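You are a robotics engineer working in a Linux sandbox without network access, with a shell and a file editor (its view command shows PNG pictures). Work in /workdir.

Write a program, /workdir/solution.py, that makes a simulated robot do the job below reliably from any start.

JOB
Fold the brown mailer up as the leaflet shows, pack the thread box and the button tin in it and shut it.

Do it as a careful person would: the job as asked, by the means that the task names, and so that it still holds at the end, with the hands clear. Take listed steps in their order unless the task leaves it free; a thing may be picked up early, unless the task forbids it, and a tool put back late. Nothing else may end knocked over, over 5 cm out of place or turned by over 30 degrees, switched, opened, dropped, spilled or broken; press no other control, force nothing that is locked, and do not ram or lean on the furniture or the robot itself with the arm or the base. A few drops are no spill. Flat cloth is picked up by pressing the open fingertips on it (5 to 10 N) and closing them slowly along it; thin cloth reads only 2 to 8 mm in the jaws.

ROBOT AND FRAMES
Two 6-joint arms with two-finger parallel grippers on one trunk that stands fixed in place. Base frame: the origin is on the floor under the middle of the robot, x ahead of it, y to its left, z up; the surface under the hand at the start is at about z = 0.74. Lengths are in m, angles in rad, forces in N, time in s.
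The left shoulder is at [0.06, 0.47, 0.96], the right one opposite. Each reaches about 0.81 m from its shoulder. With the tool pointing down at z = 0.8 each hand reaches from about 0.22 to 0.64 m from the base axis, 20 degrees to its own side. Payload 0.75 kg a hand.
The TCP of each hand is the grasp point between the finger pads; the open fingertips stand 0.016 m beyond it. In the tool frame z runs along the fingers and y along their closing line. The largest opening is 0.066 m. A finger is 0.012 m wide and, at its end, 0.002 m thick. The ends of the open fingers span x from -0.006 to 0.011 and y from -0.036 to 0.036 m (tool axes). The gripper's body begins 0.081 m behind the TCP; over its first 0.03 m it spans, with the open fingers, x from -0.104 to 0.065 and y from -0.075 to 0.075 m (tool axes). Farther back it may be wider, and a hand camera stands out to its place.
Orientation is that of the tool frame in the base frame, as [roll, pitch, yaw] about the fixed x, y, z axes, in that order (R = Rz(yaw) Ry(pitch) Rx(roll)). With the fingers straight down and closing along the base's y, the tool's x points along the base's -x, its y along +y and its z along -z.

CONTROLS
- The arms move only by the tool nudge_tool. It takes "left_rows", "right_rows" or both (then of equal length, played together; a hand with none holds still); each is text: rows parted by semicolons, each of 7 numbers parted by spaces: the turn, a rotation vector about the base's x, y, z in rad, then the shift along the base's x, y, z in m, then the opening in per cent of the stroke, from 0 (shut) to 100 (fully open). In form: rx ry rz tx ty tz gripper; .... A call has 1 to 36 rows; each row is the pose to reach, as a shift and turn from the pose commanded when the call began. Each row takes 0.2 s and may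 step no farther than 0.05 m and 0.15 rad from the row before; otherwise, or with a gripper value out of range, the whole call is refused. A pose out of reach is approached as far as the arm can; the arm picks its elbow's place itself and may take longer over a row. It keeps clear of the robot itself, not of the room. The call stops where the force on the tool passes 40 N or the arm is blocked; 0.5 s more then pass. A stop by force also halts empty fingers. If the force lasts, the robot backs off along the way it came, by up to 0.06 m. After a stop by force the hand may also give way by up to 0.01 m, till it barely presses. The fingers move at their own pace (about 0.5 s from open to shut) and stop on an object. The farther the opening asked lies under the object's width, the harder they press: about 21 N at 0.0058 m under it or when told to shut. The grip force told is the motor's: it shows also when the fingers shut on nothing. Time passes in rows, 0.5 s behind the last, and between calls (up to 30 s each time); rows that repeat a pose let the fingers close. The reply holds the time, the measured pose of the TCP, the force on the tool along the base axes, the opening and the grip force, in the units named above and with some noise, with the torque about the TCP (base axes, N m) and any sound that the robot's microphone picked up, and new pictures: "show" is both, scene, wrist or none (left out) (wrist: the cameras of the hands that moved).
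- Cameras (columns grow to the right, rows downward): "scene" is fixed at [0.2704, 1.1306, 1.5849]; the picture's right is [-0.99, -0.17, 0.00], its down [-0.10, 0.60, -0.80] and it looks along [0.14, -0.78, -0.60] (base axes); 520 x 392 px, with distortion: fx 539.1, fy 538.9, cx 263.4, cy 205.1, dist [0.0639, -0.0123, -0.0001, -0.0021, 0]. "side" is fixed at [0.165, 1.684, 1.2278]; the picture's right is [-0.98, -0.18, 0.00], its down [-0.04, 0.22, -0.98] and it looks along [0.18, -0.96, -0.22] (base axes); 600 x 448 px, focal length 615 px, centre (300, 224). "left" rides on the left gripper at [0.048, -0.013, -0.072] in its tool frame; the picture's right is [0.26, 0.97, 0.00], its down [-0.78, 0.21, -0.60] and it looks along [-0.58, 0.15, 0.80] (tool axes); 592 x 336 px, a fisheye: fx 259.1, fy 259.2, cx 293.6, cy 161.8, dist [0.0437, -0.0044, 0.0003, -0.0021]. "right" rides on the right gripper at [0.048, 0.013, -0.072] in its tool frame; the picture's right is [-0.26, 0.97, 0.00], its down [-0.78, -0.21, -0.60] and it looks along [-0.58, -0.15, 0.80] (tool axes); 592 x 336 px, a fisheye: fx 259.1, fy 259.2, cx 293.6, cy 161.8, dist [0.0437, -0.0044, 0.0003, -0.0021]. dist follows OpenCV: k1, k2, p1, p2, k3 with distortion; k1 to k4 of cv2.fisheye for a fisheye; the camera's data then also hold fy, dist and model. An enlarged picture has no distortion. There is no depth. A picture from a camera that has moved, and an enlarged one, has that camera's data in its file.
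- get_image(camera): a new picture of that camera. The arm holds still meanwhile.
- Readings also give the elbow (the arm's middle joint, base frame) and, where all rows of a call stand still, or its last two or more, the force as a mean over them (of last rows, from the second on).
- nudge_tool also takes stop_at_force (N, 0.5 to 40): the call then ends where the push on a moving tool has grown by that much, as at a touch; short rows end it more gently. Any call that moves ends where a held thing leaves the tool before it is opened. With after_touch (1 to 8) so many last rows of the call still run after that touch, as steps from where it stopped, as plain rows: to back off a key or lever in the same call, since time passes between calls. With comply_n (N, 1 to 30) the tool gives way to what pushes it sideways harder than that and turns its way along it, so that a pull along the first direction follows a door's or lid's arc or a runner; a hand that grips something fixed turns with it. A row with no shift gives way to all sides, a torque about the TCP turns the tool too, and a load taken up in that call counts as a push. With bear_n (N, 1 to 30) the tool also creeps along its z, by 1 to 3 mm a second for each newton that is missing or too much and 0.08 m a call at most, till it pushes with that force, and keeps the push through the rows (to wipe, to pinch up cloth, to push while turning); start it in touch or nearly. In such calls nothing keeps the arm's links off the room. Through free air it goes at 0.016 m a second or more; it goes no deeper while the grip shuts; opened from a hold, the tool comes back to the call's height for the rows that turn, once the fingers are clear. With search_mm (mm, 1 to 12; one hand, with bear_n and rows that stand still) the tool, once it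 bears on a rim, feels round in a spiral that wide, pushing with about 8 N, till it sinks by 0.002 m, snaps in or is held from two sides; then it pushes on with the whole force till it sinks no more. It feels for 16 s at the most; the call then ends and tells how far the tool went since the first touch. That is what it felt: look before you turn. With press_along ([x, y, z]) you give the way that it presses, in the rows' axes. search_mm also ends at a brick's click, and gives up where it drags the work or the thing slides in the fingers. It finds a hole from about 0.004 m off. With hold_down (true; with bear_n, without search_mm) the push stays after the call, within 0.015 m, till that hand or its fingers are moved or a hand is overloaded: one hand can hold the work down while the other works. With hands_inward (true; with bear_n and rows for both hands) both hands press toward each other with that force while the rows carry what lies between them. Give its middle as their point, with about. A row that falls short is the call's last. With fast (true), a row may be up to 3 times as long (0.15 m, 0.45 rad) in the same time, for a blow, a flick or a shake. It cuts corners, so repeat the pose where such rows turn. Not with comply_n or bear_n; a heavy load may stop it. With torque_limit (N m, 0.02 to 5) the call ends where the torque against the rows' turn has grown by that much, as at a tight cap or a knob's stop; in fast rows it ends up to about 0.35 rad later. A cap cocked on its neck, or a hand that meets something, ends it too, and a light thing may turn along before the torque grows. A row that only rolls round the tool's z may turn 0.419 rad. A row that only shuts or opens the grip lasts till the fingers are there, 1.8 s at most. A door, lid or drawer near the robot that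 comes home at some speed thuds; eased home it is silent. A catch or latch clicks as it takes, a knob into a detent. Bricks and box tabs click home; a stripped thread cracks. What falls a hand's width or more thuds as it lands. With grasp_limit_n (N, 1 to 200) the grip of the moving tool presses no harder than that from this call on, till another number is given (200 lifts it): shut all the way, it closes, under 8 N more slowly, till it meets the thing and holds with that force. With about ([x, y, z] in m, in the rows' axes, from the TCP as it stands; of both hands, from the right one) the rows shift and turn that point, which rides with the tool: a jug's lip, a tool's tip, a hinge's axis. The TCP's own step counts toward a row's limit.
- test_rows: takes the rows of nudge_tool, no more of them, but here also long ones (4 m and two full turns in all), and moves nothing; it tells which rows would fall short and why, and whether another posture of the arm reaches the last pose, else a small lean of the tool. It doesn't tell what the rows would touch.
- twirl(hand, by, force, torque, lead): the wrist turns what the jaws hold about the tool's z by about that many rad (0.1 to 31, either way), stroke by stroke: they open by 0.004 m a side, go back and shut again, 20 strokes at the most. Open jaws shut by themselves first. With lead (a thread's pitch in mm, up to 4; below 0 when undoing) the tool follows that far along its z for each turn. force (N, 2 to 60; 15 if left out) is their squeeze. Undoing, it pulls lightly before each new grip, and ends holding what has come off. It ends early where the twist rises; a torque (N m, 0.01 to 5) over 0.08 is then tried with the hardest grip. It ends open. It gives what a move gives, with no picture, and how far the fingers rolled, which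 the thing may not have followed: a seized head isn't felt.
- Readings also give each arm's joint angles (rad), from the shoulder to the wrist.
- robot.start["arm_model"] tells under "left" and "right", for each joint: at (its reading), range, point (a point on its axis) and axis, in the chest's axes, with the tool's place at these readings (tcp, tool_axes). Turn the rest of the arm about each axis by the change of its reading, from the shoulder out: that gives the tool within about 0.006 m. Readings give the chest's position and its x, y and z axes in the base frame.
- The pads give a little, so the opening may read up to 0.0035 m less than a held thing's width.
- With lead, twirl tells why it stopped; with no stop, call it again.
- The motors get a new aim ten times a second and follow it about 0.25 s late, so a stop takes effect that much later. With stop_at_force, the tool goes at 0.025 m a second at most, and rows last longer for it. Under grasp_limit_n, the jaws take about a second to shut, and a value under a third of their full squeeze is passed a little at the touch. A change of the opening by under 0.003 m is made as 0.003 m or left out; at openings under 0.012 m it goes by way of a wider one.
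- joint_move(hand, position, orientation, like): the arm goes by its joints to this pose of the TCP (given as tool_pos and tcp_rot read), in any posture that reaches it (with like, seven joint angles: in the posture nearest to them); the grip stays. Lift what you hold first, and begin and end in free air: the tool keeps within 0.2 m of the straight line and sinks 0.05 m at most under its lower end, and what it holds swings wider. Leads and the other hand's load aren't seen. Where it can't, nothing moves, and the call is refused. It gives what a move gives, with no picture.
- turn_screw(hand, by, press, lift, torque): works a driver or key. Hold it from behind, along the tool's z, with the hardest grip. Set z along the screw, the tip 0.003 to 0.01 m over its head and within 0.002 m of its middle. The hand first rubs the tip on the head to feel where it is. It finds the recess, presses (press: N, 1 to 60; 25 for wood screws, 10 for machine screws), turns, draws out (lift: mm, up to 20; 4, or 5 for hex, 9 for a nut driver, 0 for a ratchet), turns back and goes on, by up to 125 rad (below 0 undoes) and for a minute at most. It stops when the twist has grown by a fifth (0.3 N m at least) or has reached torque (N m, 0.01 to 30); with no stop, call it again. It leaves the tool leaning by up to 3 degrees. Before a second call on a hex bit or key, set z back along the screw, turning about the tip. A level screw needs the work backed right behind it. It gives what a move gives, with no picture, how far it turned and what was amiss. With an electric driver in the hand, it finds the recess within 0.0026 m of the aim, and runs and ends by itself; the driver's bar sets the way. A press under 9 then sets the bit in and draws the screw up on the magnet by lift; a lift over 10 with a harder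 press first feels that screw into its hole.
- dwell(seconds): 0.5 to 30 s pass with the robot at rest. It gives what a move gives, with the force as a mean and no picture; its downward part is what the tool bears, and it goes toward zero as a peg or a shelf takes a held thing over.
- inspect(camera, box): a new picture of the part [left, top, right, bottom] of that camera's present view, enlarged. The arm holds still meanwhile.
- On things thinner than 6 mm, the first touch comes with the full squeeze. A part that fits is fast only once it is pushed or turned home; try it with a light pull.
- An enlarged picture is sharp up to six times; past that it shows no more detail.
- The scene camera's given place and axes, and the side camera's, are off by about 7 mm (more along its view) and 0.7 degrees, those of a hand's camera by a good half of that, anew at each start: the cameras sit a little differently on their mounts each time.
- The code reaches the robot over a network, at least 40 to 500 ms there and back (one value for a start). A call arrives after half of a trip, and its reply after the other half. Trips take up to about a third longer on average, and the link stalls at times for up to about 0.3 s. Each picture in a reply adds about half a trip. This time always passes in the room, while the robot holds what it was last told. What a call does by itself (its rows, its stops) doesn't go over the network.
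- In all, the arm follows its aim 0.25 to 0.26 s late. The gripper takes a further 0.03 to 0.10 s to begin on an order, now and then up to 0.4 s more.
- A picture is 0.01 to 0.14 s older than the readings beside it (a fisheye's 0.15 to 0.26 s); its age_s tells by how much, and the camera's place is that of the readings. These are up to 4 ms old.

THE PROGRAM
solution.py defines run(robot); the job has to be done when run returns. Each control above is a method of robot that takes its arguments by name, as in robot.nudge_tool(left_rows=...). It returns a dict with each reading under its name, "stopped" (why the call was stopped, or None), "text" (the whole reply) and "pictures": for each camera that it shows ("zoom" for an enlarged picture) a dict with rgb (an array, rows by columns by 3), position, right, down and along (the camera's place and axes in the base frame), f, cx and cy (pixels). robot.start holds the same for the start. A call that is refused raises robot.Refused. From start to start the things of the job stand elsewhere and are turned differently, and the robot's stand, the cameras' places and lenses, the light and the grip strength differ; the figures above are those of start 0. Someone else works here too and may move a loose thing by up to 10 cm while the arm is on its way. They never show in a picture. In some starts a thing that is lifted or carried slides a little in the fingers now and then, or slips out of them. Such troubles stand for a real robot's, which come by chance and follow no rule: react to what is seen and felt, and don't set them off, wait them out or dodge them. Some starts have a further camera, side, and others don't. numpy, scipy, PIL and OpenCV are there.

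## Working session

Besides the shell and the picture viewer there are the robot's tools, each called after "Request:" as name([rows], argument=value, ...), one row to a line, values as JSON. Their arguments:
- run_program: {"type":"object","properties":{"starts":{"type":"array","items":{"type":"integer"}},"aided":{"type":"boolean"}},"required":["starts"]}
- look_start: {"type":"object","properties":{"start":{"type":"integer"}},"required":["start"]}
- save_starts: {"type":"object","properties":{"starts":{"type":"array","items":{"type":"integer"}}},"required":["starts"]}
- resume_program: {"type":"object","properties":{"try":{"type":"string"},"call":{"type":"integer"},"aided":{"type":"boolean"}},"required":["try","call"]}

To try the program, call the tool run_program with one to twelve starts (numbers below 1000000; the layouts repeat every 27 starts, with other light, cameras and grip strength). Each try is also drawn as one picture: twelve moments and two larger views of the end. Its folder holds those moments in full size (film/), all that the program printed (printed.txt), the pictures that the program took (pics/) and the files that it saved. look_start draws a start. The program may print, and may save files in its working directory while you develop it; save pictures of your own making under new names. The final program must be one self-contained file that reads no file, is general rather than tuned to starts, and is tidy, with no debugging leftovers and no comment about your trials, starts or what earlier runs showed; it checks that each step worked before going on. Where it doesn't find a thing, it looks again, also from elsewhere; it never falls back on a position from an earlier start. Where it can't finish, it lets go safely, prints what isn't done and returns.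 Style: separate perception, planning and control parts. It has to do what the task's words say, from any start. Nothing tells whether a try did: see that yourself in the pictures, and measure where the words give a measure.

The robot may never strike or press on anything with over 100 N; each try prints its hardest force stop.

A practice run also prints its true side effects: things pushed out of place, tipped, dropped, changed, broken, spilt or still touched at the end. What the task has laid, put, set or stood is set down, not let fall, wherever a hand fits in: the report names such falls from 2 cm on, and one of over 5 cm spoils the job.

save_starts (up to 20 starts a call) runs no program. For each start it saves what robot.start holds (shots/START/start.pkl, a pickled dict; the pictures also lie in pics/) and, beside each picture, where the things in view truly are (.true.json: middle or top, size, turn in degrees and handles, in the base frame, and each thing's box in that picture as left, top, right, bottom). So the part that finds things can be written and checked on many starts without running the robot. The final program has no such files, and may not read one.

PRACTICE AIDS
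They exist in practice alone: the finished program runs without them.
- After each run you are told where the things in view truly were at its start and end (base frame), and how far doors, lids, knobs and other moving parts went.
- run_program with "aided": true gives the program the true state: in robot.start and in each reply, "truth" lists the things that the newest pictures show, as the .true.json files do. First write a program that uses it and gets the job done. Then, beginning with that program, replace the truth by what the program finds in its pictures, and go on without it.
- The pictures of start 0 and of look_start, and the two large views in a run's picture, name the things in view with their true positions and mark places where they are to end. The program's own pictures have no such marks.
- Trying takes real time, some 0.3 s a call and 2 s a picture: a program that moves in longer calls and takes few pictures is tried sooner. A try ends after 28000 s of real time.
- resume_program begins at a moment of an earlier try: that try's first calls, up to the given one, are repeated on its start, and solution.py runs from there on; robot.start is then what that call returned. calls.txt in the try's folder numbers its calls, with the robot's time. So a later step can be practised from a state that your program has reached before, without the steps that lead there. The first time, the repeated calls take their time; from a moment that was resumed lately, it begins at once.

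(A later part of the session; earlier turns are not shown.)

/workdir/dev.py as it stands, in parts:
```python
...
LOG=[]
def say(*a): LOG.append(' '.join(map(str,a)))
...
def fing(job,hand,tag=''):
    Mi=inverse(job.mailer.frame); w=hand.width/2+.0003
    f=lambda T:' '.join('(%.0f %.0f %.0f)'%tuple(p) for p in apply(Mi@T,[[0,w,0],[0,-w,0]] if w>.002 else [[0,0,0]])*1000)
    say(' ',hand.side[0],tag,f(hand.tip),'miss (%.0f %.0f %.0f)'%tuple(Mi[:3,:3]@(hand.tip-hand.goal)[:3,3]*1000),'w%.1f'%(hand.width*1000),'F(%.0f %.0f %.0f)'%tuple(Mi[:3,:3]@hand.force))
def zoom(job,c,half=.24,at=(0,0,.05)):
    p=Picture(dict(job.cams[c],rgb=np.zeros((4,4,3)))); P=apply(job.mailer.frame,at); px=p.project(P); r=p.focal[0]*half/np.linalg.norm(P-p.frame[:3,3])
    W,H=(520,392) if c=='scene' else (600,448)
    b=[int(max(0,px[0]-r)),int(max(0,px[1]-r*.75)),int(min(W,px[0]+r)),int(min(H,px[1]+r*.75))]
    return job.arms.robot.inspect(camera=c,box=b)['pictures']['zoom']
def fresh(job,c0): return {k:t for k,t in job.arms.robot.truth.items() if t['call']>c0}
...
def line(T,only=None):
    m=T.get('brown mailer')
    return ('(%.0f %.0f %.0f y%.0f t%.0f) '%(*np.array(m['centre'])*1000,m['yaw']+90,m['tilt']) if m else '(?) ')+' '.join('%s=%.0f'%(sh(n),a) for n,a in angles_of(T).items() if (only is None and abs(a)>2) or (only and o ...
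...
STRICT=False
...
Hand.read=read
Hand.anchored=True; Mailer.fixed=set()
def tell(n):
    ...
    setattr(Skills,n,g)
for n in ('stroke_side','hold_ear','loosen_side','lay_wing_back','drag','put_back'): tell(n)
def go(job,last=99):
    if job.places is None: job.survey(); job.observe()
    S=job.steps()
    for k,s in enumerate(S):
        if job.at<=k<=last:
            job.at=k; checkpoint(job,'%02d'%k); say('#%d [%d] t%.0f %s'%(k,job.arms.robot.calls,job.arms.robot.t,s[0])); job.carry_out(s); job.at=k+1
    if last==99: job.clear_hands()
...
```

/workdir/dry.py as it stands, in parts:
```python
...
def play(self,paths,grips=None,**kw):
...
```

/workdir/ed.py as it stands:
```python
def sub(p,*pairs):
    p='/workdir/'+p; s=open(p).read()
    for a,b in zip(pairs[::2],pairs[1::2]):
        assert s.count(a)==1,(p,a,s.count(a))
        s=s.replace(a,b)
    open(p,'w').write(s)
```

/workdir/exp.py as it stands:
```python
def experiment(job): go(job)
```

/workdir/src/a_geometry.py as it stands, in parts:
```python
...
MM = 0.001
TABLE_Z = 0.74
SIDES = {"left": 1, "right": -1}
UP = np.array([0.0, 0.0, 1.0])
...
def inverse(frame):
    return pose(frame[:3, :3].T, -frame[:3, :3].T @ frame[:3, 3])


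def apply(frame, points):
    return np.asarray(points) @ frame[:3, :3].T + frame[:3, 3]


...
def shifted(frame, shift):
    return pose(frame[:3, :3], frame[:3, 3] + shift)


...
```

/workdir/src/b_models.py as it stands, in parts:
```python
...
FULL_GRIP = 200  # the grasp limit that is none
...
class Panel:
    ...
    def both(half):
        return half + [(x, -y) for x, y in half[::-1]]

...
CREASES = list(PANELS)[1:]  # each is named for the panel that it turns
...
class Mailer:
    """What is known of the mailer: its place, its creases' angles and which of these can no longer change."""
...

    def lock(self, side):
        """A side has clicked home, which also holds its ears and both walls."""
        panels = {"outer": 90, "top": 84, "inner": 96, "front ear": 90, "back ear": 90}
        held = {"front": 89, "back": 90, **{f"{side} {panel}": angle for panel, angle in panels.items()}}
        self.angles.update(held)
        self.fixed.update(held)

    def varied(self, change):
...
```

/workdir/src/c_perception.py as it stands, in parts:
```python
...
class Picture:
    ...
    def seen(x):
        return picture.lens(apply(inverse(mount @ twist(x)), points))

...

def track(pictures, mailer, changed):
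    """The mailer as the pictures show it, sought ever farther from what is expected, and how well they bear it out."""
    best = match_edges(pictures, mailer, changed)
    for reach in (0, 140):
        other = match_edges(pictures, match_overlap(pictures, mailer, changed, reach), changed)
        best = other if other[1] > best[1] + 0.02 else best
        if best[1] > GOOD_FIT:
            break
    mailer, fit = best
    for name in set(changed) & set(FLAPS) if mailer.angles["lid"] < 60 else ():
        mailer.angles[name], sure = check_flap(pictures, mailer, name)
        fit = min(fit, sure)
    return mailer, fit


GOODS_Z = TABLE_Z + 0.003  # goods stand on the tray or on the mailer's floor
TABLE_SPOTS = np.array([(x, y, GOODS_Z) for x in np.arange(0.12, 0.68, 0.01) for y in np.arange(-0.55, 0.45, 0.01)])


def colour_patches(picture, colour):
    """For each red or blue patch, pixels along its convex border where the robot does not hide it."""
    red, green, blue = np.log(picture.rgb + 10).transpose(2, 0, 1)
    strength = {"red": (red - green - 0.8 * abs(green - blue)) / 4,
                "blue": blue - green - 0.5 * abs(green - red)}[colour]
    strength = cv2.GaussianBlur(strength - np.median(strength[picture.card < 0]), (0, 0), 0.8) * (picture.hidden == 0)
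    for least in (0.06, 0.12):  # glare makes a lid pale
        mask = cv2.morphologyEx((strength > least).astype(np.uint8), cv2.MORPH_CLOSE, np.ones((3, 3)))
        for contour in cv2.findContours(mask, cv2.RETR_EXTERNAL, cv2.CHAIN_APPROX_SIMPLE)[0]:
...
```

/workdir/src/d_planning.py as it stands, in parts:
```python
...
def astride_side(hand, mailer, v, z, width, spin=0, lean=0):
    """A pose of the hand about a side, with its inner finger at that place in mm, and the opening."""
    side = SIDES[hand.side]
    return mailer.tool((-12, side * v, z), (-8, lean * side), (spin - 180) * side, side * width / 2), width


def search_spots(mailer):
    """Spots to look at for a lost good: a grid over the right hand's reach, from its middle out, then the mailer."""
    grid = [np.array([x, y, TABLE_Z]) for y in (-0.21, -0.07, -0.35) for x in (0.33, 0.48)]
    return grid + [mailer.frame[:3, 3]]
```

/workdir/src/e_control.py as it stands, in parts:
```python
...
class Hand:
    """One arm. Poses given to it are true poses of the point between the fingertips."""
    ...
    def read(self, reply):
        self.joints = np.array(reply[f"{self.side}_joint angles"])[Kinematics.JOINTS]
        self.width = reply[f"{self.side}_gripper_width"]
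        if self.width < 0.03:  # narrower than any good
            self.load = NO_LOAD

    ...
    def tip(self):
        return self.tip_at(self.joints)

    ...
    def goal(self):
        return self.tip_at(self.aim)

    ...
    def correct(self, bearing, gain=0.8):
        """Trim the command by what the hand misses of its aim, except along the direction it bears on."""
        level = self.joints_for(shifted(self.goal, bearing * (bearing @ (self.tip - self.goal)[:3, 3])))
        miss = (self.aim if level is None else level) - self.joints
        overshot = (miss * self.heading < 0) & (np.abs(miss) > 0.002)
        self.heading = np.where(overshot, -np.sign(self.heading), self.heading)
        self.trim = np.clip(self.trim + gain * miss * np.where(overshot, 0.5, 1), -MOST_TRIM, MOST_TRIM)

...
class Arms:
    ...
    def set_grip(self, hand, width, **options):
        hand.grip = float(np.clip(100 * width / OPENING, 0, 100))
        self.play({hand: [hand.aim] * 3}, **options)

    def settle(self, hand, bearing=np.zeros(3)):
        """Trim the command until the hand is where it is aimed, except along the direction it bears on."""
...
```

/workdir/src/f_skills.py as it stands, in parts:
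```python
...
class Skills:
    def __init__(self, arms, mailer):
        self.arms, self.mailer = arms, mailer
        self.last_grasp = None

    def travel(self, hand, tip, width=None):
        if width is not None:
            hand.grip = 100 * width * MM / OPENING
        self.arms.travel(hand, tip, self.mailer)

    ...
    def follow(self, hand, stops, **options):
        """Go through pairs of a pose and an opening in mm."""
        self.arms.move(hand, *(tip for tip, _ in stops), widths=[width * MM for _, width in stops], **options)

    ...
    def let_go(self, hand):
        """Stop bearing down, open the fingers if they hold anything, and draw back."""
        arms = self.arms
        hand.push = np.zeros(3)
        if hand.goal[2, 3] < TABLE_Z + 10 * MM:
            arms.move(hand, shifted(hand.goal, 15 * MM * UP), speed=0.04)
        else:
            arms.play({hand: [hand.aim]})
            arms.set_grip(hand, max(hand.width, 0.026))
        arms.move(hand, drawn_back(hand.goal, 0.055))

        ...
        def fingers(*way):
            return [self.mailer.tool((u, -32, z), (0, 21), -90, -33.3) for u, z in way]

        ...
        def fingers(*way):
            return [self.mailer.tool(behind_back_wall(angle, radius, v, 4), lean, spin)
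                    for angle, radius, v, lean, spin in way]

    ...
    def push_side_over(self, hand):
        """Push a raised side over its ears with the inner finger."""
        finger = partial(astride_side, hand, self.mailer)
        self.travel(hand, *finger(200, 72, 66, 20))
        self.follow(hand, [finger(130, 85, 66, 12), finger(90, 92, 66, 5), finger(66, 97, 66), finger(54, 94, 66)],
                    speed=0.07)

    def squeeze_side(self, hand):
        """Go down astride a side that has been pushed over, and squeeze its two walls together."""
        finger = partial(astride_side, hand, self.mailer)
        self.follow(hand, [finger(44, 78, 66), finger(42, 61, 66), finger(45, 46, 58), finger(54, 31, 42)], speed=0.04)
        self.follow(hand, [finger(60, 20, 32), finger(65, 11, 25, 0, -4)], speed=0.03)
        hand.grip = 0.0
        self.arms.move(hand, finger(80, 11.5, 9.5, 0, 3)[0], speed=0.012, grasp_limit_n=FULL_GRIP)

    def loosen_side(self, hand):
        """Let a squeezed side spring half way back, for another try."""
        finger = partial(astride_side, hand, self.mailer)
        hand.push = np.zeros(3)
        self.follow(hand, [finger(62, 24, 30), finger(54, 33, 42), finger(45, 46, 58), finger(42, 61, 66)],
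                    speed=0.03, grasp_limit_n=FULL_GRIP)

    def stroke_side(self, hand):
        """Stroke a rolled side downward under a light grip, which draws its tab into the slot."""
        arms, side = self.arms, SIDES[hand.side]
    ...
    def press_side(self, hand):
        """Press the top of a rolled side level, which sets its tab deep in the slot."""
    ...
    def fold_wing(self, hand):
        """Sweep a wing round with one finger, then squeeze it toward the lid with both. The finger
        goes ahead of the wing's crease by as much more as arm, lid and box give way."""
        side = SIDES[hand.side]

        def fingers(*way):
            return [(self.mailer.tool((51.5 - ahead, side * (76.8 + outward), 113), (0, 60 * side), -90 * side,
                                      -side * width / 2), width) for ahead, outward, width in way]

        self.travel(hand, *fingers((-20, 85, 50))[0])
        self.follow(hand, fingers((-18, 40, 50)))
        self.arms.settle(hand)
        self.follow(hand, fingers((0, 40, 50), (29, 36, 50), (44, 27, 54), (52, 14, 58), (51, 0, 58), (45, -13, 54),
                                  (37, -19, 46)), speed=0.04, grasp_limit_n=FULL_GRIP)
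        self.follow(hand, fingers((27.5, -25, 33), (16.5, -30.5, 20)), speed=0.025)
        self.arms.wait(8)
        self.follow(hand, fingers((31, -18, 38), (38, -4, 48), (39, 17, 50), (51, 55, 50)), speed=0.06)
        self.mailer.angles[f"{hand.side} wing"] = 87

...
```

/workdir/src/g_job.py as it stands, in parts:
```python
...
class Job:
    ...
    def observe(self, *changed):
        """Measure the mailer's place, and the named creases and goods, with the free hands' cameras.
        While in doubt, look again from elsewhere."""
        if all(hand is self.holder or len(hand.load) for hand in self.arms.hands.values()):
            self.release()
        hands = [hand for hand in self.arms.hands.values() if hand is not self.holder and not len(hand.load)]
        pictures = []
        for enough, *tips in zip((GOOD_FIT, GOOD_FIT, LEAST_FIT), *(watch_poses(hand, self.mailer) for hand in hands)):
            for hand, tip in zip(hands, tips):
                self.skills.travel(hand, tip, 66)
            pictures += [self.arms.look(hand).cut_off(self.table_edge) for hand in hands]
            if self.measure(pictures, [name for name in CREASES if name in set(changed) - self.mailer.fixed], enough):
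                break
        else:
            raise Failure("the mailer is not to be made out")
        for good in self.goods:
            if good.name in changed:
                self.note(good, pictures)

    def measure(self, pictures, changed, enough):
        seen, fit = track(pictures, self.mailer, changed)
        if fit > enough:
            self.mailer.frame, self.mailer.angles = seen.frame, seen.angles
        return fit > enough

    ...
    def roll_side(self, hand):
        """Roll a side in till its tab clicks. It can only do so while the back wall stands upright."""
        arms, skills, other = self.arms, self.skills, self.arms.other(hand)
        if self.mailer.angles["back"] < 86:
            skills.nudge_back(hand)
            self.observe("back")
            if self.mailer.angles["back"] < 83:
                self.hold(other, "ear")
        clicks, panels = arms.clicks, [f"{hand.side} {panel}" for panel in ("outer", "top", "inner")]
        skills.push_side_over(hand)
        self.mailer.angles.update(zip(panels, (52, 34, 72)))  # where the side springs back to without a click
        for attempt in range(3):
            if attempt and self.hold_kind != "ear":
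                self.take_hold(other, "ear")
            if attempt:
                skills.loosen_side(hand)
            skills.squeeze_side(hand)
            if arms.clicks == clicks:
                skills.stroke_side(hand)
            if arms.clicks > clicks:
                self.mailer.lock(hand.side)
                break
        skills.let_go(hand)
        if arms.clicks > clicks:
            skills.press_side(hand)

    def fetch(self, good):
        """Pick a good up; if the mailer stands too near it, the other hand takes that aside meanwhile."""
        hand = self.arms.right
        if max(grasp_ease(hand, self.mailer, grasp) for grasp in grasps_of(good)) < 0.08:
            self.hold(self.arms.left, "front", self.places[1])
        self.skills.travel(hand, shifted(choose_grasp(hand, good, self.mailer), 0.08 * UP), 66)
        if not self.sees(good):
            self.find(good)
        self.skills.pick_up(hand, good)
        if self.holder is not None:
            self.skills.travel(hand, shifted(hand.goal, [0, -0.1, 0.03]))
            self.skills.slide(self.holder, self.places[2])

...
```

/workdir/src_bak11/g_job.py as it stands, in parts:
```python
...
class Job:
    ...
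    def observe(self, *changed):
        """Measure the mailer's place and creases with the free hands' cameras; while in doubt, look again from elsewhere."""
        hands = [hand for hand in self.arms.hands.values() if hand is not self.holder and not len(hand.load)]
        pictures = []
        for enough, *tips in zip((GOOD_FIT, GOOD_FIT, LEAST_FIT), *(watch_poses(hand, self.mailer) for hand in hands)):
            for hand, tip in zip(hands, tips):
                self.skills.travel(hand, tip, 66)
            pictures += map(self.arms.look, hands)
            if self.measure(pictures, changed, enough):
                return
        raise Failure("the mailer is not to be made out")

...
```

```bash
cd /workdir && cp -r src src_bak14 && cat > e1.py <<'EOF'
from ed import sub
sub('src/f_skills.py','''        hand.push = np.zeros(3)
        if hand.goal[2, 3] < TABLE_Z + 10 * MM:
            arms.move(hand, shifted(hand.goal, 15 * MM * UP), speed=0.04)
        else:
            arms.play({hand: [hand.aim]})
            arms.set_grip(hand, max(hand.width, 0.026))
''','''        hand.push = np.zeros(3)
        if hand.width > 0.6 * MM:
            arms.play({hand: [hand.aim]})
            arms.set_grip(hand, max(hand.width + 4 * MM, 0.026))
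        if hand.goal[2, 3] < TABLE_Z + 15 * MM:
            arms.move(hand, shifted(hand.goal, 15 * MM * UP), speed=0.04)
''',
'''        """Push a raised side over its ears with the inner finger."""
''','''        """Push a raised side over its ears with the inner finger, and go down astride it."""
''',
'''                    speed=0.07)

    def squeeze_side(self, hand):
        """Go down astride a side that has been pushed over, and squeeze its two walls together."""
        finger = partial(astride_side, hand, self.mailer)
        self.follow(hand, [finger(44, 78, 66), finger(42, 61, 66), finger(45, 46, 58), finger(54, 31, 42)], speed=0.04)
''','''                    speed=0.07)
        self.follow(hand, [finger(44, 78, 66), finger(42, 61, 66), finger(45, 46, 58), finger(54, 31, 42)], speed=0.04)

    def catch_side(self, hand):
        """Get astride a side that has been rolled and has sprung back."""
        way = way_round_side(hand, self.mailer)
        self.travel(hand, *way[0])
        self.arms.settle(hand)
        self.follow(hand, way[1:], speed=0.04, grasp_limit_n=FULL_GRIP)

    def leave_side(self, hand):
        """Let go of a side that may spring back."""
        hand.push = np.zeros(3)
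        self.follow(hand, way_round_side(hand, self.mailer)[::-1], speed=0.04, grasp_limit_n=FULL_GRIP)

    def squeeze_side(self, hand):
        """Squeeze the two walls of a side together, from astride it."""
        finger = partial(astride_side, hand, self.mailer)
''',
'''finger(45, 46, 58), finger(42, 61, 66)],
''','''finger(45, 46, 58), finger(54, 31, 42)],
''',
'''        """Sweep a wing round with one finger, then squeeze it toward the lid with both. The finger
        goes ahead of the wing's crease by as much more as arm, lid and box give way."""
''','''        """Sweep a wing round with one finger, then squeeze it toward the lid with both. The sweep goes in
        stages that make up for the arm's giving way, which would let the finger slide to the crease."""
''',
'''        self.follow(hand, fingers((0, 40, 50), (29, 36, 50), (44, 27, 54), (52, 14, 58), (51, 0, 58), (45, -13, 54),
                                  (37, -19, 46)), speed=0.04, grasp_limit_n=FULL_GRIP)
''','''        self.follow(hand, fingers((0, 40, 50)), speed=0.04, grasp_limit_n=FULL_GRIP)
        for stop in fingers((27, 34, 50), (38, 25, 52), (43, 14, 56), (43, 3, 56), (41, -8, 53), (37, -18, 46)):
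            self.follow(hand, [stop], speed=0.04)
            hand.correct(np.zeros(3))
''')
sub('src/d_planning.py','''def search_spots(mailer):''','''def way_round_side(hand, mailer):
    """The way astride a side that has sprung back: the outer finger sets it upright and the inner one folds it."""
    stops = ((92, 110, 60, 28), (87, 77, 60, 28), (73, 70, 52, 30), (57, 65, 51, 26), (48, 54, 48, 14), (48, 42, 47, 0),
             (54, 31, 42, 0))
    return [astride_side(hand, mailer, v, z, width, lean=lean) for v, z, width, lean in stops]


def search_spots(mailer):''')
sub('src/b_models.py','''    def lock(self, side):
        """A side has clicked home, which also holds its ears and both walls."""
''','''    def locked(self, side):
        """The mailer with a side clicked home, which also holds its ears and both walls."""
''','''        self.angles.update(held)
        self.fixed.update(held)
''','''        return Mailer(self.frame, {**self.angles, **held}, self.fixed | set(held))
''')
sub('src/c_perception.py','''def track(pictures, mailer, changed):
    """The mailer as the pictures show it, sought ever farther from what is expected, and how well they bear it out."""
    best =''','''def seek(pictures, mailer, changed):
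    """A fit of the mailer, sought ever farther from what is expected, and how well the pictures bear it out."""
    changed = [name for name in CREASES if name in set(changed) - mailer.fixed]
    best =''','''    return mailer, fit


GOODS_Z''','''    return mailer, fit


def track(pictures, mailer, changed):
    """The mailer as the pictures show it, and how well. A side that
    has been rolled in holds, unless they fit it clearly better sprung back."""
    best = seek(pictures, mailer, changed)
    for side in SIDES:
        if f"{side} outer" in set(changed) - mailer.fixed and mailer.is_rolled(side):
            held = seek(pictures, mailer.locked(side), changed)
            best = held if held[1] > best[1] - 0.1 else best
    return best


GOODS_Z''')
sub('src/b_models.py','''    def locked(self, side):''','''    def is_rolled(self, side):
        return self.angles[f"{side} inner"] > 30

    def locked(self, side):''')
sub('src/g_job.py','''            if self.measure(pictures, [name for name in CREASES if name in set(changed) - self.mailer.fixed], enough):
''','''            if self.measure(pictures, changed, enough):
''','''            self.mailer.frame, self.mailer.angles = seen.frame, seen.angles
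''','''            self.mailer.frame, self.mailer.angles, self.mailer.fixed = seen.frame, seen.angles, seen.fixed
''')
s=open('src/g_job.py').read(); a=s.index('        clicks, panels = arms.clicks'); b=s.index('    def fetch(')
s=s[:a]+'''        clicks, panels = arms.clicks, [f"{hand.side} {panel}" for panel in ("outer", "top", "inner")]
        (skills.catch_side if self.mailer.is_rolled(hand.side) else skills.push_side_over)(hand)
        self.mailer.angles.update(zip(panels, (52, 45, 66)))  # where the side springs back to unless it holds
        loosen, *clamp = (partial(skill, hand) for skill in (skills.loosen_side, skills.squeeze_side, skills.stroke_side))
        clamp.append(partial(arms.wait, 2))
        by_ear = [] if self.hold_kind == "ear" else [self.release, partial(self.take_hold, other, "ear")]
        for move in (*clamp, *by_ear, loosen, *clamp, loosen, *clamp):
            move()
            if arms.clicks > clicks:
                skills.let_go(hand)
                return skills.press_side(hand)
        skills.leave_side(hand)

'''+s[b:]
open('src/g_job.py','w').write(s)
EOF
python3 e1.py && python3 lint.py; grep -n "^#1[57]" runs/076_start109/say.txt runs/076_start116/say.txt; cat build.py | head -30; sed -n 1,60p dry.py
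```

```text
unused [('run', 2102), ('hold_flat', 1351), ('hold_floor', 1354), ('hold_front', 1357), ('hold_side', 1362), ('hold_ear', 1367)]
g 204 122 loosen, *clamp = (partial(skill, hand) f
triple blank []
runs/076_start109/say.txt:72:#15 [442] t915 fold the left wing in
runs/076_start116/say.txt:70:#15 [403] t770 fold the left wing in
runs/076_start116/say.txt:76:#17 [442] t858 fold the right wing in
import sys,glob,zlib,base64,pickle
# build.py final | build.py exp.py [checkpoint.pkl] [-t (truth in place of perception)]
true='-t' in sys.argv; a=[x for x in sys.argv if x!='-t']
src='\n\n\n'.join(open(f).read().strip('\n') for f in sorted(glob.glob('src/*.py')))+'\n'
if a[1]!='final':
    st=''
    if len(a)>2:
        b=open(a[2],'rb').read(); st=base64.b64encode(zlib.compress(b)).decode(); print('resume at call',pickle.loads(b)[0])
    src+='\nTRUE=%r\nSTATE=%r\n'%(true,st)+open('dev.py').read()+open(a[1]).read()
compile(src,'solution.py','exec')
open('solution.py','w').write(src.rstrip()+'\n')
# dry.py layouts... [-f] [-v]: kinematic dry run of the whole job with ideal outcomes; prints tight joint margins and close approaches
from sim import *
import sys, inspect as I
EXPECT={'nudge_back':{'back':83}}
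def wrapskill(n):
    f=getattr(Skills,n)
    def g(s,hand,*a):
        r=f(s,hand,*a); A=s.mailer.angles; A.update(EXPECT.get(n,{})); d=hand.side
        if n=='fold_ear': A['back']=72
        if n=='fold_back': A['left wing']=8
        if n=='stroke_side' and (d=='left' or '-e' not in sys.argv or JOB.hold_kind=='ear'): s.arms.clicks+=1
        if n=='stroke_side': A['back']=89
        if n=='push_left': JOB.goods[0].frame=s.mailer.frame@pose(position=(0,.044,0))
        return r
    setattr(Skills,n,g)
for n in [*EXPECT,'fold_back','fold_ear','stroke_side','push_left']: wrapskill(n)
class Fake:
    calls=0; Refused=KeyError; t=0
    def __init__(s,st): s.start=st
    def rep(s):
        r={'stopped':None,'text':''}
        for k,h in JOB.arms.hands.items():
            w=h.grip*OPENING/100
            fs={f.function:f.frame for f in I.stack(0)}
            if w==0 and 'pack' in fs and k=='right': w=fs['pack'].f_locals['good'].size[1]
            if 'prise_front' in fs and k=='left': w=.065
            r[k+'_joint angles']=np.insert(h.aim,2,0); r[k+'_gripper_width']=max(w,.002); r[k+'_ft_force']=[0,0,0]; r[k+'_grip_force']=0
        return r
    def __getattr__(s,n): return lambda **kw: s.rep()
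class NoPic:
    def cut_off(s,e): return s
Arms.look=lambda s,n:NoPic(); Job.note=lambda *a:1; Arms.look_over_scene=lambda s:None; Job.find=lambda *a:None; Job.measure=lambda *a:True; Job.sees=lambda *a:True
def rec(job,changed): raise sys._getframe(1).f_locals['trouble']
Job.recover=rec
play0=Arms.play; T=[0]; SEEN={}
def play(self,paths,grips=None,**kw):
    st=[f for f in I.stack(0)[1:] if f.function not in('move','set_grip','press','settle','follow','pinch','touch_down','slip_under','g')]
    tr=st[0].function=='travel'; where=[f for f in st if f.function!='travel'][0]; M=JOB.mailer
    for h,p in paths.items():
        o=self.other(h); m=min(h.kinematics.margin(q) for q in p); T[0]+=.2*len(p)+.8
        sub=p[::max(1,len(p)//5)]+p[-1:]; c={}; g=99
        if '-c' in sys.argv:
            g=min(hand_gap((h.side,h.tip_at(q),h.grip*.66),(o.side,o.goal,o.grip*.66)) for q in sub)
            for q in sub:
                for k,d in contacts(h.side,h.tip_at(q),h.grip*.66,M.frame,M.angles,4).items():
                    if k[0][0]!='f' or '-f' in sys.argv or tr: c[k]=min(d,c.get(k,99))
        if m<.1 or g<15 or c: print(' ',JOB.at,where.function,where.lineno,'T' if tr else '',h.side,'margin %.2f gap %.0f'%(m,g),fmt(c))
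    play0(self,paths,grips,**kw)
Arms.play=play
for n in [int(a) for a in sys.argv[1:] if a[0]!='-']:
    t=shot_truth(n); JOB=job=Job(Fake(shot(n))); m=t['brown mailer']; job.mailer.frame=place(*m['centre'][:2],m['yaw']+90); job.places=work_places(m['centre'][0]-.1,.7415); T[0]=0
    for g in job.goods: x=t[g.name]; g.frame=flat_pose(*x['centre'][:2],np.radians(x['yaw']),.744)
    for h in job.arms.hands.values(): h.aim=h.joints=h.joints_for(rest_pose(h)); h.command=h.kinematics.forward(h.aim)
    try:
        job.at=-1; job.observe()
        for job.at,s in enumerate(job.steps()): job.carry_out(s)
        print(n,'done %.0f s'%T[0])
    except Failure as e:
        import traceback; print(n,'FAILURE step',job.at,e,[(f.name,f.lineno) for f in traceback.extract_tb(e.__traceback__)][2:])
```

```bash
cd /workdir && cat > e2.py <<'EOF'
from ed import sub
sub('src/g_job.py','''        loosen, *clamp = (partial(skill, hand) for skill in (skills.loosen_side, skills.squeeze_side, skills.stroke_side))
        clamp.append(partial(arms.wait, 2))
        by_ear = [] if self.hold_kind == "ear" else [self.release, partial(self.take_hold, other, "ear")]
        for move in (*clamp, *by_ear, loosen, *clamp, loosen, *clamp):
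''','''        clamp = [partial(skills.squeeze_side, hand), partial(skills.stroke_side, hand), partial(arms.wait, 2)]
        again = [partial(skills.loosen_side, hand), *clamp]
        by_ear = [self.release, partial(self.take_hold, other, "ear")]
        for move in clamp + ([] if self.holder and self.hold_kind == "ear" else by_ear) + 2 * again:
''')
sub('dry.py',"""        if n=='push_left'""","""        if n=='press_side': m=s.mailer.locked(d); s.mailer.angles,s.mailer.fixed=m.angles,m.fixed
        if n=='push_left'""","'stroke_side','push_left']","'stroke_side','push_left','press_side']")
sub('dev.py',"('stroke_side','hold_ear',","('catch_side','leave_side','hold_ear',")
EOF
python3 e2.py; python3 lint.py; python3 dry.py 1 11 
cat > exp_w.py <<'EOF'
DV=0; DU=0
def experiment(job):
    c0=Hand.correct; f0=Skills.fold_wing; on=[0]
    def correct(h,b,*a):
        if on[0] and h.width>.04 and abs(apply(inverse(job.mailer.frame),h.tip[:3,3])[0])<.085:
            fing(job,h); c=job.arms.robot.calls; zoom(job,'scene',.17,(0,0,.08)); say('     ',line(fresh(job,c),lambda n,a:n in('lid',h.side+' wing')))
        c0(h,b,*a)
    Hand.correct=correct
    def fw(s,h):
        on[0]=1; s.mailer.frame=shifted(s.mailer.frame,[DU*MM,DV*MM*SIDES[h.side],0]); f0(s,h); on[0]=0
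    Skills.fold_wing=fw
    global STRICT; STRICT=True
    try: go(job,job.at)
    finally: print('\n'.join(LOG))
EOF
python3 build.py exp_w.py runs/076_start109/ck_15.pkl
```

```text
unused [('run', 2102), ('hold_flat', 1351), ('hold_floor', 1354), ('hold_front', 1357), ('hold_side', 1362), ('hold_ear', 1367)]
triple blank []
  6 fold_ear 1571  right margin 0.07 gap 99 
  6 fold_ear 1573  right margin 0.09 gap 99 
1 done 725 s
  6 fold_ear 1571  right margin 0.07 gap 99 
  6 fold_ear 1573  right margin 0.09 gap 99 
11 done 714 s
resume at call 442
```

Request:
resume_program(try="076_start109", call=442, aided=true)

```text
start 109: the program ran to its end; ended at 979 s after 33 calls; force stops 1, the hardest at 43 N; side effects: none; picture: runs/077_start109/film.png
truly, at the start (base frame, m): brown mailer middle [0.313, 0.189, 0.741], turned -86.0 degrees; thread box middle [0.367, -0.094, 0.753], turned -76.0 degrees; brown mailer inside top [0.317, 0.19, 0.743], turned -86.0 degrees; button tin middle [0.286, -0.119, 0.752], turned -62.0 degrees; goods tray middle [0.329, -0.106, 0.746], turned -72.0 degrees; brown mailer right inner wall middle [0.327, 0.007, 0.741], turned to -0.0 degrees (shut 90.0, open 0.0); brown mailer right wall top middle [0.325, 0.039, 0.741], turned to -0.0 degrees (shut 90.0, open 0.0); brown mailer right outer wall middle [0.322, 0.072, 0.741], turned to -0.0 degrees (shut 90.0, open 0.0); brown mailer right back ear middle [0.401, 0.088, 0.741], turned to 0.0 degrees (shut 90.0, open 0.0); brown mailer right front ear middle [0.242, 0.076, 0.741], turned to -0.0 degrees (shut 90.0, open 0.0); brown mailer left outer wall middle [0.304, 0.307, 0.741], turned to -0.0 degrees (shut 90.0, open 0.0); brown mailer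 right lid wing middle [0.481, 0.103, 0.741], turned to 0.0 degrees (shut 90.0, open 0.0); brown mailer left back ear middle [0.384, 0.303, 0.741], turned to 0.0 degrees (shut 90.0, open 0.0); brown mailer left wall top middle [0.301, 0.34, 0.741], turned to -0.0 degrees (shut 90.0, open 0.0); brown mailer back wall middle [0.394, 0.196, 0.741], turned to -0.0 degrees (shut 90.0, open 0.0); brown mailer left front ear middle [0.225, 0.29, 0.741], turned to -0.0 degrees (shut 90.0, open 0.0)
truly, at the end (base frame, m): brown mailer middle [0.35, 0.079, 0.741], turned -89.0 degrees; thread box middle [0.354, 0.128, 0.752], turned 170.0 degrees; brown mailer inside top [0.354, 0.079, 0.743], turned -89.0 degrees; button tin middle [0.351, 0.058, 0.751], turned -148.0 degrees; brown mailer right lid wing middle [0.405, -0.018, 0.851], turned to -1.0 degrees (shut 90.0, open 0.0); brown mailer left lid wing middle [0.379, 0.157, 0.851], turned to 89.0 degrees (shut 90.0, open 0.0); brown mailer tuck flap middle [0.403, 0.08, 0.926], turned to 0.0 degrees (shut 90.0, open 0.0); brown mailer right wall top middle [0.352, -0.006, 0.801], turned to 81.1 degrees (shut 90.0, open 0.0); brown mailer left wall top middle [0.347, 0.164, 0.801], turned to 90.4 degrees (shut 90.0, open 0.0); brown mailer lid middle [0.402, 0.08, 0.85], turned to -0.9 degrees (shut 90.0, open 0.0); brown mailer right outer wall middle [0.352, -0.01, 0.771], turned to 89.6 degrees (shut 90.0, open 0.0); brown mailer right inner wall middle [0.352, -0.002, 0.773], turned to 98.1 degrees (shut 90.0, open 0.0); brown mailer right back ear middle [0.381, -0.005, 0.77], turned to 89.4 degrees (shut 90.0, open 0.0); brown mailer left outer wall middle [0.347, 0.167, 0.771], turned to 89.5 degrees (shut 90.0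, open 0.0); brown mailer left inner wall middle [0.347, 0.16, 0.772], turned to 88.9 degrees (shut 90.0, open 0.0); brown mailer left back ear middle [0.376, 0.165, 0.77], turned to 89.4 degrees (shut 90.0, open 0.0)
truly, parts that move: brown mailer right inner wall turns from 90 (shut) to 0 (open) degrees: -0 at the start, -0 to 110.7 on the way, 98.1 at the end; brown mailer right wall top turns from 90 (shut) to 0 (open) degrees: -0 at the start, -0 to 97.6 on the way, 81.1 at the end; brown mailer right outer wall turns from 90 (shut) to 0 (open) degrees: -0 at the start, -0 to 90.4 on the way, 89.6 at the end; brown mailer right back ear turns from 90 (shut) to 0 (open) degrees: 0 at the start, -40.7 to 154.5 on the way, 89.4 at the end; brown mailer right front ear turns from 90 (shut) to 0 (open) degrees: -0 at the start, -24.4 to 144.9 on the way, 89.4 at the end; brown mailer left outer wall turns from 90 (shut) to 0 (open) degrees: -0 at the start, -0 to 90.4 on the way, 89.5 at the end; brown mailer right lid wing turns from 90 (shut) to 0 (open) degrees: 0 at the start, -1.1 to 1.4 on the way, -1 at the end; brown mailer left back ear turns from 90 (shut) to 0 (open) degrees: 0 at the start, -40.7 to 156.4 on the way, 89.4 at the end
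#15 [442] t916 fold the left wing in
 O[448] q0.86 (352 80 y2) d(0 -1 0)  LW=2/7
  l  (77 115 111) (27 115 111) miss (3 4 -2) w49.5 F(10 -1 -7)
      (351 80 744 y2 t2) LW=28
  l  (66 104 113) (13 104 113) miss (-0 2 0) w52.3 F(9 -1 -6)
      (351 80 745 y2 t2) LW=51
  l  (67 91 113) (10 90 113) miss (2 -0 0) w56.2 F(-6 5 3)
      (350 80 745 y2 t2) LW=70
  l  (63 77 113) (7 77 113) miss (-1 -2 0) w56.2 F(-6 6 4)
      (350 79 745 y2 t2) lid=2 LW=89
  l  (63 66 113) (9 66 112) miss (-1 -2 -0) w53.4 F(-6 5 4)
      (350 79 744 y2 t2) lid=0 LW=105
  l  (60 57 113) (13 58 113) miss (-1 -1 -0) w46.4 F(-6 5 4)
      (350 79 744 y1 t2) lid=-1 LW=117
 O[475] q0.92 (349 80 y2) d(-1 1 1)  LT=84/90 LI=96/89 LW=91/89
step 16 DONE
```

```bash
cd /workdir && python3 - <<'EOF'
from ed import sub
sub('src/f_skills.py','fingers((27, 34, 50), (38, 25, 52), (43, 14, 56), (43, 3, 56), (41, -8, 53), (37, -18, 46))','fingers((22, 33, 50), (32, 24, 50), (38, 13, 52), (40, 2, 54), (39, -8, 52), (36, -18, 46))')
EOF
python3 build.py exp_w.py runs/076_start116/ck_17.pkl
```

```text
resume at call 442
```

Request:
resume_program(try="076_start116", call=442, aided=true)

```text
start 116: the program ran to its end; ended at 896 s after 25 calls; force stops 0; side effects: none; picture: runs/078_start116/film.png
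truly, at the start (base frame, m): brown mailer middle [0.404, 0.17, 0.741], turned -85.0 degrees; thread box middle [0.561, -0.13, 0.753], turned -106.0 degrees; brown mailer inside top [0.408, 0.171, 0.743], turned -85.0 degrees; button tin middle [0.478, -0.113, 0.752], turned -92.0 degrees; brown mailer front wall middle [0.324, 0.163, 0.741], turned to 0.0 degrees (shut 90.0, open 0.0); brown mailer back wall middle [0.485, 0.178, 0.741], turned to -0.0 degrees (shut 90.0, open 0.0); brown mailer left outer wall middle [0.393, 0.288, 0.741], turned to -0.0 degrees (shut 90.0, open 0.0); brown mailer left front ear middle [0.315, 0.27, 0.741], turned to -0.0 degrees (shut 90.0, open 0.0); brown mailer right outer wall middle [0.415, 0.053, 0.741], turned to -0.0 degrees (shut 90.0, open 0.0); brown mailer right front ear middle [0.335, 0.056, 0.741], turned to -0.0 degrees (shut 90.0, open 0.0); brown mailer left back ear middle [0.473, 0.285, 0.741], turned to 0.0 degrees (shut 90.0, open 0.0); brown mailer left wall top middle [0.39, 0.32, 0.741], turned to -0.0 degrees (shut 90.0, open 0.0); brown mailer right back ear middle [0.493, 0.071, 0.741], turned to 0.0 degrees (shut 90.0, open 0.0); brown mailer right wall top middle [0.418, 0.02, 0.741], turned to -0.0 degrees (shut 90.0, open 0.0); brown mailer right inner wall middle [0.421, -0.012, 0.741], turned to -0.0 degrees (shut 90.0, open 0.0); brown mailer left inner wall middle [0.387, 0.352, 0.741], turned to -0.0 degrees (shut 90.0, open 0.0)
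truly, at the end (base frame, m): brown mailer middle [0.385, 0.069, 0.741], turned -88.0 degrees; thread box middle [0.39, 0.113, 0.752], turned 173.0 degrees; brown mailer inside top [0.389, 0.07, 0.743], turned -88.0 degrees; button tin middle [0.387, 0.046, 0.751], turned -151.0 degrees; brown mailer left lid wing middle [0.413, 0.148, 0.851], turned to 88.8 degrees (shut 90.0, open 0.0); brown mailer right lid wing middle [0.42, -0.006, 0.851], turned to 89.2 degrees (shut 90.0, open 0.0); brown mailer tuck flap middle [0.417, 0.071, 0.913], turned to 61.1 degrees (shut 90.0, open 0.0); brown mailer right wall top middle [0.388, -0.016, 0.801], turned to 84.9 degrees (shut 90.0, open 0.0); brown mailer left wall top middle [0.381, 0.155, 0.8], turned to 93.7 degrees (shut 90.0, open 0.0); brown mailer lid middle [0.438, 0.072, 0.85], turned to -1.0 degrees (shut 90.0, open 0.0); brown mailer right outer wall middle [0.389, -0.019, 0.771], turned to 89.5 degrees (shut 90.0, open 0.0); brown mailer right inner wall middle [0.388, -0.012, 0.772], turned to 94.3 degrees (shut 90.0, open 0.0); brown mailer left outer wall middle [0.381, 0.158, 0.771], turned to 89.5 degrees (shut 90.0, open 0.0); brown mailer left back ear middle [0.411, 0.156, 0.77], turned to 89.4 degrees (shut 90.0, open 0.0); brown mailer right back ear middle [0.418, -0.014, 0.77], turned to 89.4 degrees (shut 90.0, open 0.0); brown mailer left inner wall middle [0.382, 0.151, 0.771], turned to 85.5 degrees (shut 90.0, open 0.0)
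truly, parts that move: brown mailer front wall turns from 90 (shut) to 0 (open) degrees: 0 at the start, 0 to 143.7 on the way, 89.5 at the end; brown mailer back wall turns from 90 (shut) to 0 (open) degrees: -0 at the start, -0 to 151.8 on the way, 89.5 at the end; brown mailer left outer wall turns from 90 (shut) to 0 (open) degrees: -0 at the start, -0 to 90.4 on the way, 89.5 at the end; brown mailer left front ear turns from 90 (shut) to 0 (open) degrees: -0 at the start, -15.4 to 159.6 on the way, 89.4 at the end; brown mailer right outer wall turns from 90 (shut) to 0 (open) degrees: -0 at the start, -0 to 90.4 on the way, 89.5 at the end; brown mailer right front ear turns from 90 (shut) to 0 (open) degrees: -0 at the start, -15.4 to 145.8 on the way, 89.4 at the end; brown mailer left back ear turns from 90 (shut) to 0 (open) degrees: 0 at the start, -41.6 to 156.9 on the way, 89.4 at the end; brown mailer left wall top turns from 90 (shut) to 0 (open) degrees: -0 at the start, -0 to 98.3 on the way, 93.7 at the end
#17 [442] t858 fold the right wing in
  r  (36 -119 107) (87 -120 107) miss (7 -10 -6) w49.7 F(14 4 -6)
      (387 71 742 y4 t0) RW=12
  r  (22 -105 111) (72 -105 111) miss (2 -4 -2) w49.6 F(13 2 -6)
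      (387 71 744 y4 t2) RW=32
  r  (13 -88 116) (67 -88 116) miss (0 2 3) w52.6 F(-2 -4 -2)
      (387 71 744 y4 t2) RW=58
  r  (13 -78 117) (66 -78 117) miss (1 1 4) w52.6 F(-7 -8 3)
      (387 71 744 y4 t2) lid=4 RW=78
  r  (7 -65 113) (61 -64 113) miss (-5 4 -0) w52.7 F(-8 -8 3)
      (387 71 744 y4 t2) lid=0 RW=101
  r  (11 -55 114) (59 -55 114) miss (-3 4 1) w46.6 F(-9 -8 4)
      (387 71 744 y4 t2) lid=-1 RW=115
 O[467] q0.96 (379 71 y2) d(-6 2 0)  LT=84/94 LI=96/86 RW=87/89
step 18 DONE
```

```bash
cd /workdir && sed -i 's/^DV=.*/DV=4; DU=-4/' exp_w.py && python3 build.py exp_w.py runs/076_start116/ck_17.pkl
```

```text
resume at call 442
```

Request:
resume_program(try="076_start116", call=442, aided=true)

```text
start 116: the program ran to its end; ended at 897 s after 25 calls; force stops 0; side effects: none; picture: runs/079_start116/film.png
truly, at the start (base frame, m): brown mailer middle [0.404, 0.17, 0.741], turned -85.0 degrees; thread box middle [0.561, -0.13, 0.753], turned -106.0 degrees; brown mailer inside top [0.408, 0.171, 0.743], turned -85.0 degrees; button tin middle [0.478, -0.113, 0.752], turned -92.0 degrees; brown mailer front wall middle [0.324, 0.163, 0.741], turned to 0.0 degrees (shut 90.0, open 0.0); brown mailer back wall middle [0.485, 0.178, 0.741], turned to -0.0 degrees (shut 90.0, open 0.0); brown mailer left outer wall middle [0.393, 0.288, 0.741], turned to -0.0 degrees (shut 90.0, open 0.0); brown mailer left front ear middle [0.315, 0.27, 0.741], turned to -0.0 degrees (shut 90.0, open 0.0); brown mailer right outer wall middle [0.415, 0.053, 0.741], turned to -0.0 degrees (shut 90.0, open 0.0); brown mailer right front ear middle [0.335, 0.056, 0.741], turned to -0.0 degrees (shut 90.0, open 0.0); brown mailer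 left back ear middle [0.473, 0.285, 0.741], turned to 0.0 degrees (shut 90.0, open 0.0); brown mailer left wall top middle [0.39, 0.32, 0.741], turned to -0.0 degrees (shut 90.0, open 0.0); brown mailer right back ear middle [0.493, 0.071, 0.741], turned to 0.0 degrees (shut 90.0, open 0.0); brown mailer right wall top middle [0.418, 0.02, 0.741], turned to -0.0 degrees (shut 90.0, open 0.0); brown mailer right inner wall middle [0.421, -0.012, 0.741], turned to -0.0 degrees (shut 90.0, open 0.0); brown mailer left inner wall middle [0.387, 0.352, 0.741], turned to -0.0 degrees (shut 90.0, open 0.0)
truly, at the end (base frame, m): brown mailer middle [0.385, 0.07, 0.741], turned -87.0 degrees; thread box middle [0.39, 0.113, 0.752], turned 173.0 degrees; brown mailer inside top [0.389, 0.07, 0.743], turned -87.0 degrees; button tin middle [0.388, 0.046, 0.751], turned -151.0 degrees; brown mailer left lid wing middle [0.411, 0.149, 0.85], turned to 88.8 degrees (shut 90.0, open 0.0); brown mailer right lid wing middle [0.44, -0.026, 0.851], turned to 1.2 degrees (shut 90.0, open 0.0); brown mailer tuck flap middle [0.413, 0.071, 0.912], turned to 61.2 degrees (shut 90.0, open 0.0); brown mailer left wall top middle [0.381, 0.155, 0.8], turned to 93.2 degrees (shut 90.0, open 0.0); brown mailer right wall top middle [0.389, -0.015, 0.801], turned to 84.9 degrees (shut 90.0, open 0.0); brown mailer lid middle [0.436, 0.072, 0.85], turned to 1.1 degrees (shut 90.0, open 0.0); brown mailer left outer wall middle [0.381, 0.158, 0.771], turned to 89.5 degrees (shut 90.0, open 0.0); brown mailer right outer wall middle [0.389, -0.019, 0.771], turned to 89.5 degrees (shut 90.0, open 0.0); brown mailer left back ear middle [0.411, 0.156, 0.77], turned to 89.4 degrees (shut 90.0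, open 0.0); brown mailer left inner wall middle [0.382, 0.151, 0.771], turned to 86.1 degrees (shut 90.0, open 0.0); brown mailer right inner wall middle [0.389, -0.011, 0.772], turned to 94.3 degrees (shut 90.0, open 0.0); brown mailer right back ear middle [0.418, -0.014, 0.77], turned to 89.4 degrees (shut 90.0, open 0.0)
truly, parts that move: brown mailer front wall turns from 90 (shut) to 0 (open) degrees: 0 at the start, 0 to 89.5 on the way, 89.5 at the end; brown mailer back wall turns from 90 (shut) to 0 (open) degrees: -0 at the start, -0 to 89.6 on the way, 89.6 at the end; brown mailer left outer wall turns from 90 (shut) to 0 (open) degrees: -0 at the start, -0 to 90 on the way, 89.5 at the end; brown mailer left front ear turns from 90 (shut) to 0 (open) degrees: -0 at the start, -0 to 89.5 on the way, 89.4 at the end; brown mailer right outer wall turns from 90 (shut) to 0 (open) degrees: -0 at the start, -0 to 89.5 on the way, 89.5 at the end; brown mailer right front ear turns from 90 (shut) to 0 (open) degrees: -0 at the start, -0 to 89.4 on the way, 89.4 at the end; brown mailer left back ear turns from 90 (shut) to 0 (open) degrees: 0 at the start, 0 to 89.5 on the way, 89.4 at the end; brown mailer left wall top turns from 90 (shut) to 0 (open) degrees: -0 at the start, -0 to 94.4 on the way, 93.2 at the end
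#17 [442] t858 fold the right wing in
  r  (29 -112 107) (79 -112 107) miss (-1 -2 -6) w49.9 F(12 5 -7)
      (387 71 742 y4 t0) RW=1
  r  (18 -102 112) (69 -102 112) miss (-1 -1 -2) w49.9 F(11 5 -5)
      (387 71 742 y4 t0) RW=1
  r  (16 -89 119) (70 -89 119) miss (4 1 6) w52.9 F(-3 -3 -1)
      (387 71 742 y4 t0) RW=1
  r  (12 -77 116) (66 -77 116) miss (0 2 3) w52.9 F(-7 -5 3)
      (387 71 742 y4 t0) lid=0 RW=1
  r  (12 -70 113) (66 -70 113) miss (0 -1 0) w52.9 F(-8 -6 4)
      (387 71 742 y4 t0) lid=0 RW=1
  r  (16 -60 112) (62 -60 112) miss (0 -1 -1) w45.6 F(-8 -6 3)
      (387 71 742 y4 t0) lid=0 RW=1
 O[467] q0.98 (379 71 y2) d(-6 1 -1)  LT=84/93 LI=96/86 RW=1/1
 RECOVER[467] it did not hold
step 17 FAILURE RuntimeError strict experiment:2262 go:2242 carry_out:2089 recover:2224
```

```bash
cd /workdir && cat > e3.py <<'EOF'
from ed import sub
s=open('src/f_skills.py').read(); a=s.index('        self.travel(hand, *fingers((-20, 85, 50))[0])'); b=s.index('        self.follow(hand, fingers((27.5, -25, 33)')
s=s[:a]+'''        reach = self.wing_reach[hand.side]
        self.wing_reach[hand.side] *= 0.88  # should the finger slip off the wing's end, it next goes nearer the crease
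        self.travel(hand, *fingers((-20, 85, 50))[0])
        self.follow(hand, fingers((-19, reach, 50)))
        self.arms.settle(hand)
        self.follow(hand, fingers((0, reach, 50)), speed=0.04, grasp_limit_n=FULL_GRIP)
        for angle in np.radians([30, 50, 70, 87, 103, 118]):
            self.follow(hand, fingers((1.06 * reach * np.sin(angle), reach * np.cos(angle), 50)), speed=0.04)
            hand.correct(np.zeros(3))
'''+s[b:]
open('src/f_skills.py','w').write(s)
sub('src/f_skills.py','''        self.last_grasp = None
''','''        self.last_grasp, self.wing_reach = None, dict.fromkeys(SIDES, 34.0)
''')
sub('dev.py',"Hand.anchored=True;","Skills.wing_reach=dict.fromkeys(SIDES,34.); Hand.anchored=True;")
EOF
python3 e3.py; python3 lint.py; python3 build.py exp_w.py runs/076_start116/ck_17.pkl
```

```text
unused [('run', 2104), ('hold_flat', 1351), ('hold_floor', 1354), ('hold_front', 1357), ('hold_side', 1362), ('hold_ear', 1367)]
triple blank []
resume at call 442
```

Request:
resume_program(try="076_start116", call=442, aided=true)

```text
start 116: the program ran to its end; ended at 896 s after 25 calls; force stops 0; side effects: none; picture: runs/080_start116/film.png
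truly, at the start (base frame, m): brown mailer middle [0.404, 0.17, 0.741], turned -85.0 degrees; thread box middle [0.561, -0.13, 0.753], turned -106.0 degrees; brown mailer inside top [0.408, 0.171, 0.743], turned -85.0 degrees; button tin middle [0.478, -0.113, 0.752], turned -92.0 degrees; brown mailer front wall middle [0.324, 0.163, 0.741], turned to 0.0 degrees (shut 90.0, open 0.0); brown mailer back wall middle [0.485, 0.178, 0.741], turned to -0.0 degrees (shut 90.0, open 0.0); brown mailer left outer wall middle [0.393, 0.288, 0.741], turned to -0.0 degrees (shut 90.0, open 0.0); brown mailer left front ear middle [0.315, 0.27, 0.741], turned to -0.0 degrees (shut 90.0, open 0.0); brown mailer right outer wall middle [0.415, 0.053, 0.741], turned to -0.0 degrees (shut 90.0, open 0.0); brown mailer right front ear middle [0.335, 0.056, 0.741], turned to -0.0 degrees (shut 90.0, open 0.0); brown mailer left back ear middle [0.473, 0.285, 0.741], turned to 0.0 degrees (shut 90.0, open 0.0); brown mailer left wall top middle [0.39, 0.32, 0.741], turned to -0.0 degrees (shut 90.0, open 0.0); brown mailer right back ear middle [0.493, 0.071, 0.741], turned to 0.0 degrees (shut 90.0, open 0.0); brown mailer right wall top middle [0.418, 0.02, 0.741], turned to -0.0 degrees (shut 90.0, open 0.0); brown mailer right inner wall middle [0.421, -0.012, 0.741], turned to -0.0 degrees (shut 90.0, open 0.0); brown mailer left inner wall middle [0.387, 0.352, 0.741], turned to -0.0 degrees (shut 90.0, open 0.0)
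truly, at the end (base frame, m): brown mailer middle [0.385, 0.07, 0.741], turned -88.0 degrees; thread box middle [0.389, 0.113, 0.752], turned 173.0 degrees; brown mailer inside top [0.389, 0.07, 0.743], turned -88.0 degrees; button tin middle [0.387, 0.046, 0.751], turned -151.0 degrees; brown mailer left lid wing middle [0.412, 0.149, 0.851], turned to 88.8 degrees (shut 90.0, open 0.0); brown mailer right lid wing middle [0.419, -0.008, 0.851], turned to 83.5 degrees (shut 90.0, open 0.0); brown mailer tuck flap middle [0.414, 0.071, 0.913], turned to 61.1 degrees (shut 90.0, open 0.0); brown mailer left wall top middle [0.381, 0.155, 0.8], turned to 93.6 degrees (shut 90.0, open 0.0); brown mailer right wall top middle [0.389, -0.015, 0.801], turned to 84.9 degrees (shut 90.0, open 0.0); brown mailer lid middle [0.437, 0.072, 0.85], turned to 0.1 degrees (shut 90.0, open 0.0); brown mailer left outer wall middle [0.381, 0.158, 0.771], turned to 89.5 degrees (shut 90.0, open 0.0); brown mailer left back ear middle [0.41, 0.156, 0.77], turned to 89.4 degrees (shut 90.0, open 0.0); brown mailer left inner wall middle [0.381, 0.151, 0.771], turned to 85.7 degrees (shut 90.0, open 0.0); brown mailer right outer wall middle [0.389, -0.019, 0.771], turned to 89.5 degrees (shut 90.0, open 0.0); brown mailer right inner wall middle [0.388, -0.011, 0.772], turned to 94.3 degrees (shut 90.0, open 0.0); brown mailer left front ear middle [0.352, 0.154, 0.77], turned to 89.4 degrees (shut 90.0, open 0.0)
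truly, parts that move: brown mailer front wall turns from 90 (shut) to 0 (open) degrees: 0 at the start, 0 to 89.6 on the way, 89.5 at the end; brown mailer back wall turns from 90 (shut) to 0 (open) degrees: -0 at the start, -0 to 91.3 on the way, 89.8 at the end; brown mailer left outer wall turns from 90 (shut) to 0 (open) degrees: -0 at the start, -0 to 90.4 on the way, 89.5 at the end; brown mailer left front ear turns from 90 (shut) to 0 (open) degrees: -0 at the start, -0 to 90 on the way, 89.4 at the end; brown mailer right outer wall turns from 90 (shut) to 0 (open) degrees: -0 at the start, -0 to 89.5 on the way, 89.5 at the end; brown mailer right front ear turns from 90 (shut) to 0 (open) degrees: -0 at the start, -0 to 89.4 on the way, 89.4 at the end; brown mailer left back ear turns from 90 (shut) to 0 (open) degrees: 0 at the start, 0 to 89.9 on the way, 89.4 at the end; brown mailer left wall top turns from 90 (shut) to 0 (open) degrees: -0 at the start, -0 to 95 on the way, 93.6 at the end
#17 [442] t858 fold the right wing in
  r  (38 -113 107) (88 -114 107) miss (5 -7 -7) w49.6 F(12 4 -7)
      (387 71 742 y4 t0) RW=13
  r  (28 -104 111) (78 -105 111) miss (4 -6 -2) w49.7 F(12 3 -6)
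      (387 71 744 y4 t2) RW=26
  r  (18 -88 114) (68 -89 113) miss (0 -0 0) w49.7 F(6 -0 -6)
      (387 71 744 y4 t2) lid=4 RW=55
  r  (19 -78 118) (70 -79 118) miss (4 0 5) w49.7 F(-6 -8 3)
      (386 71 744 y4 t2) lid=5 RW=68
  r  (10 -65 114) (61 -64 115) miss (-6 5 1) w49.9 F(-8 -8 3)
      (387 71 744 y4 t2) lid=1 RW=96
  r  (14 -57 112) (65 -56 112) miss (-5 4 -1) w50.0 F(-9 -8 4)
      (387 71 744 y4 t2) lid=-0 RW=108
 O[467] q0.88 (379 71 y2) d(-6 1 0)  LT=84/94 LI=96/86 RW=82/84
 RECOVER[467] it did not hold
step 17 FAILURE RuntimeError strict experiment:2264 go:2244 carry_out:2091 recover:2226
```

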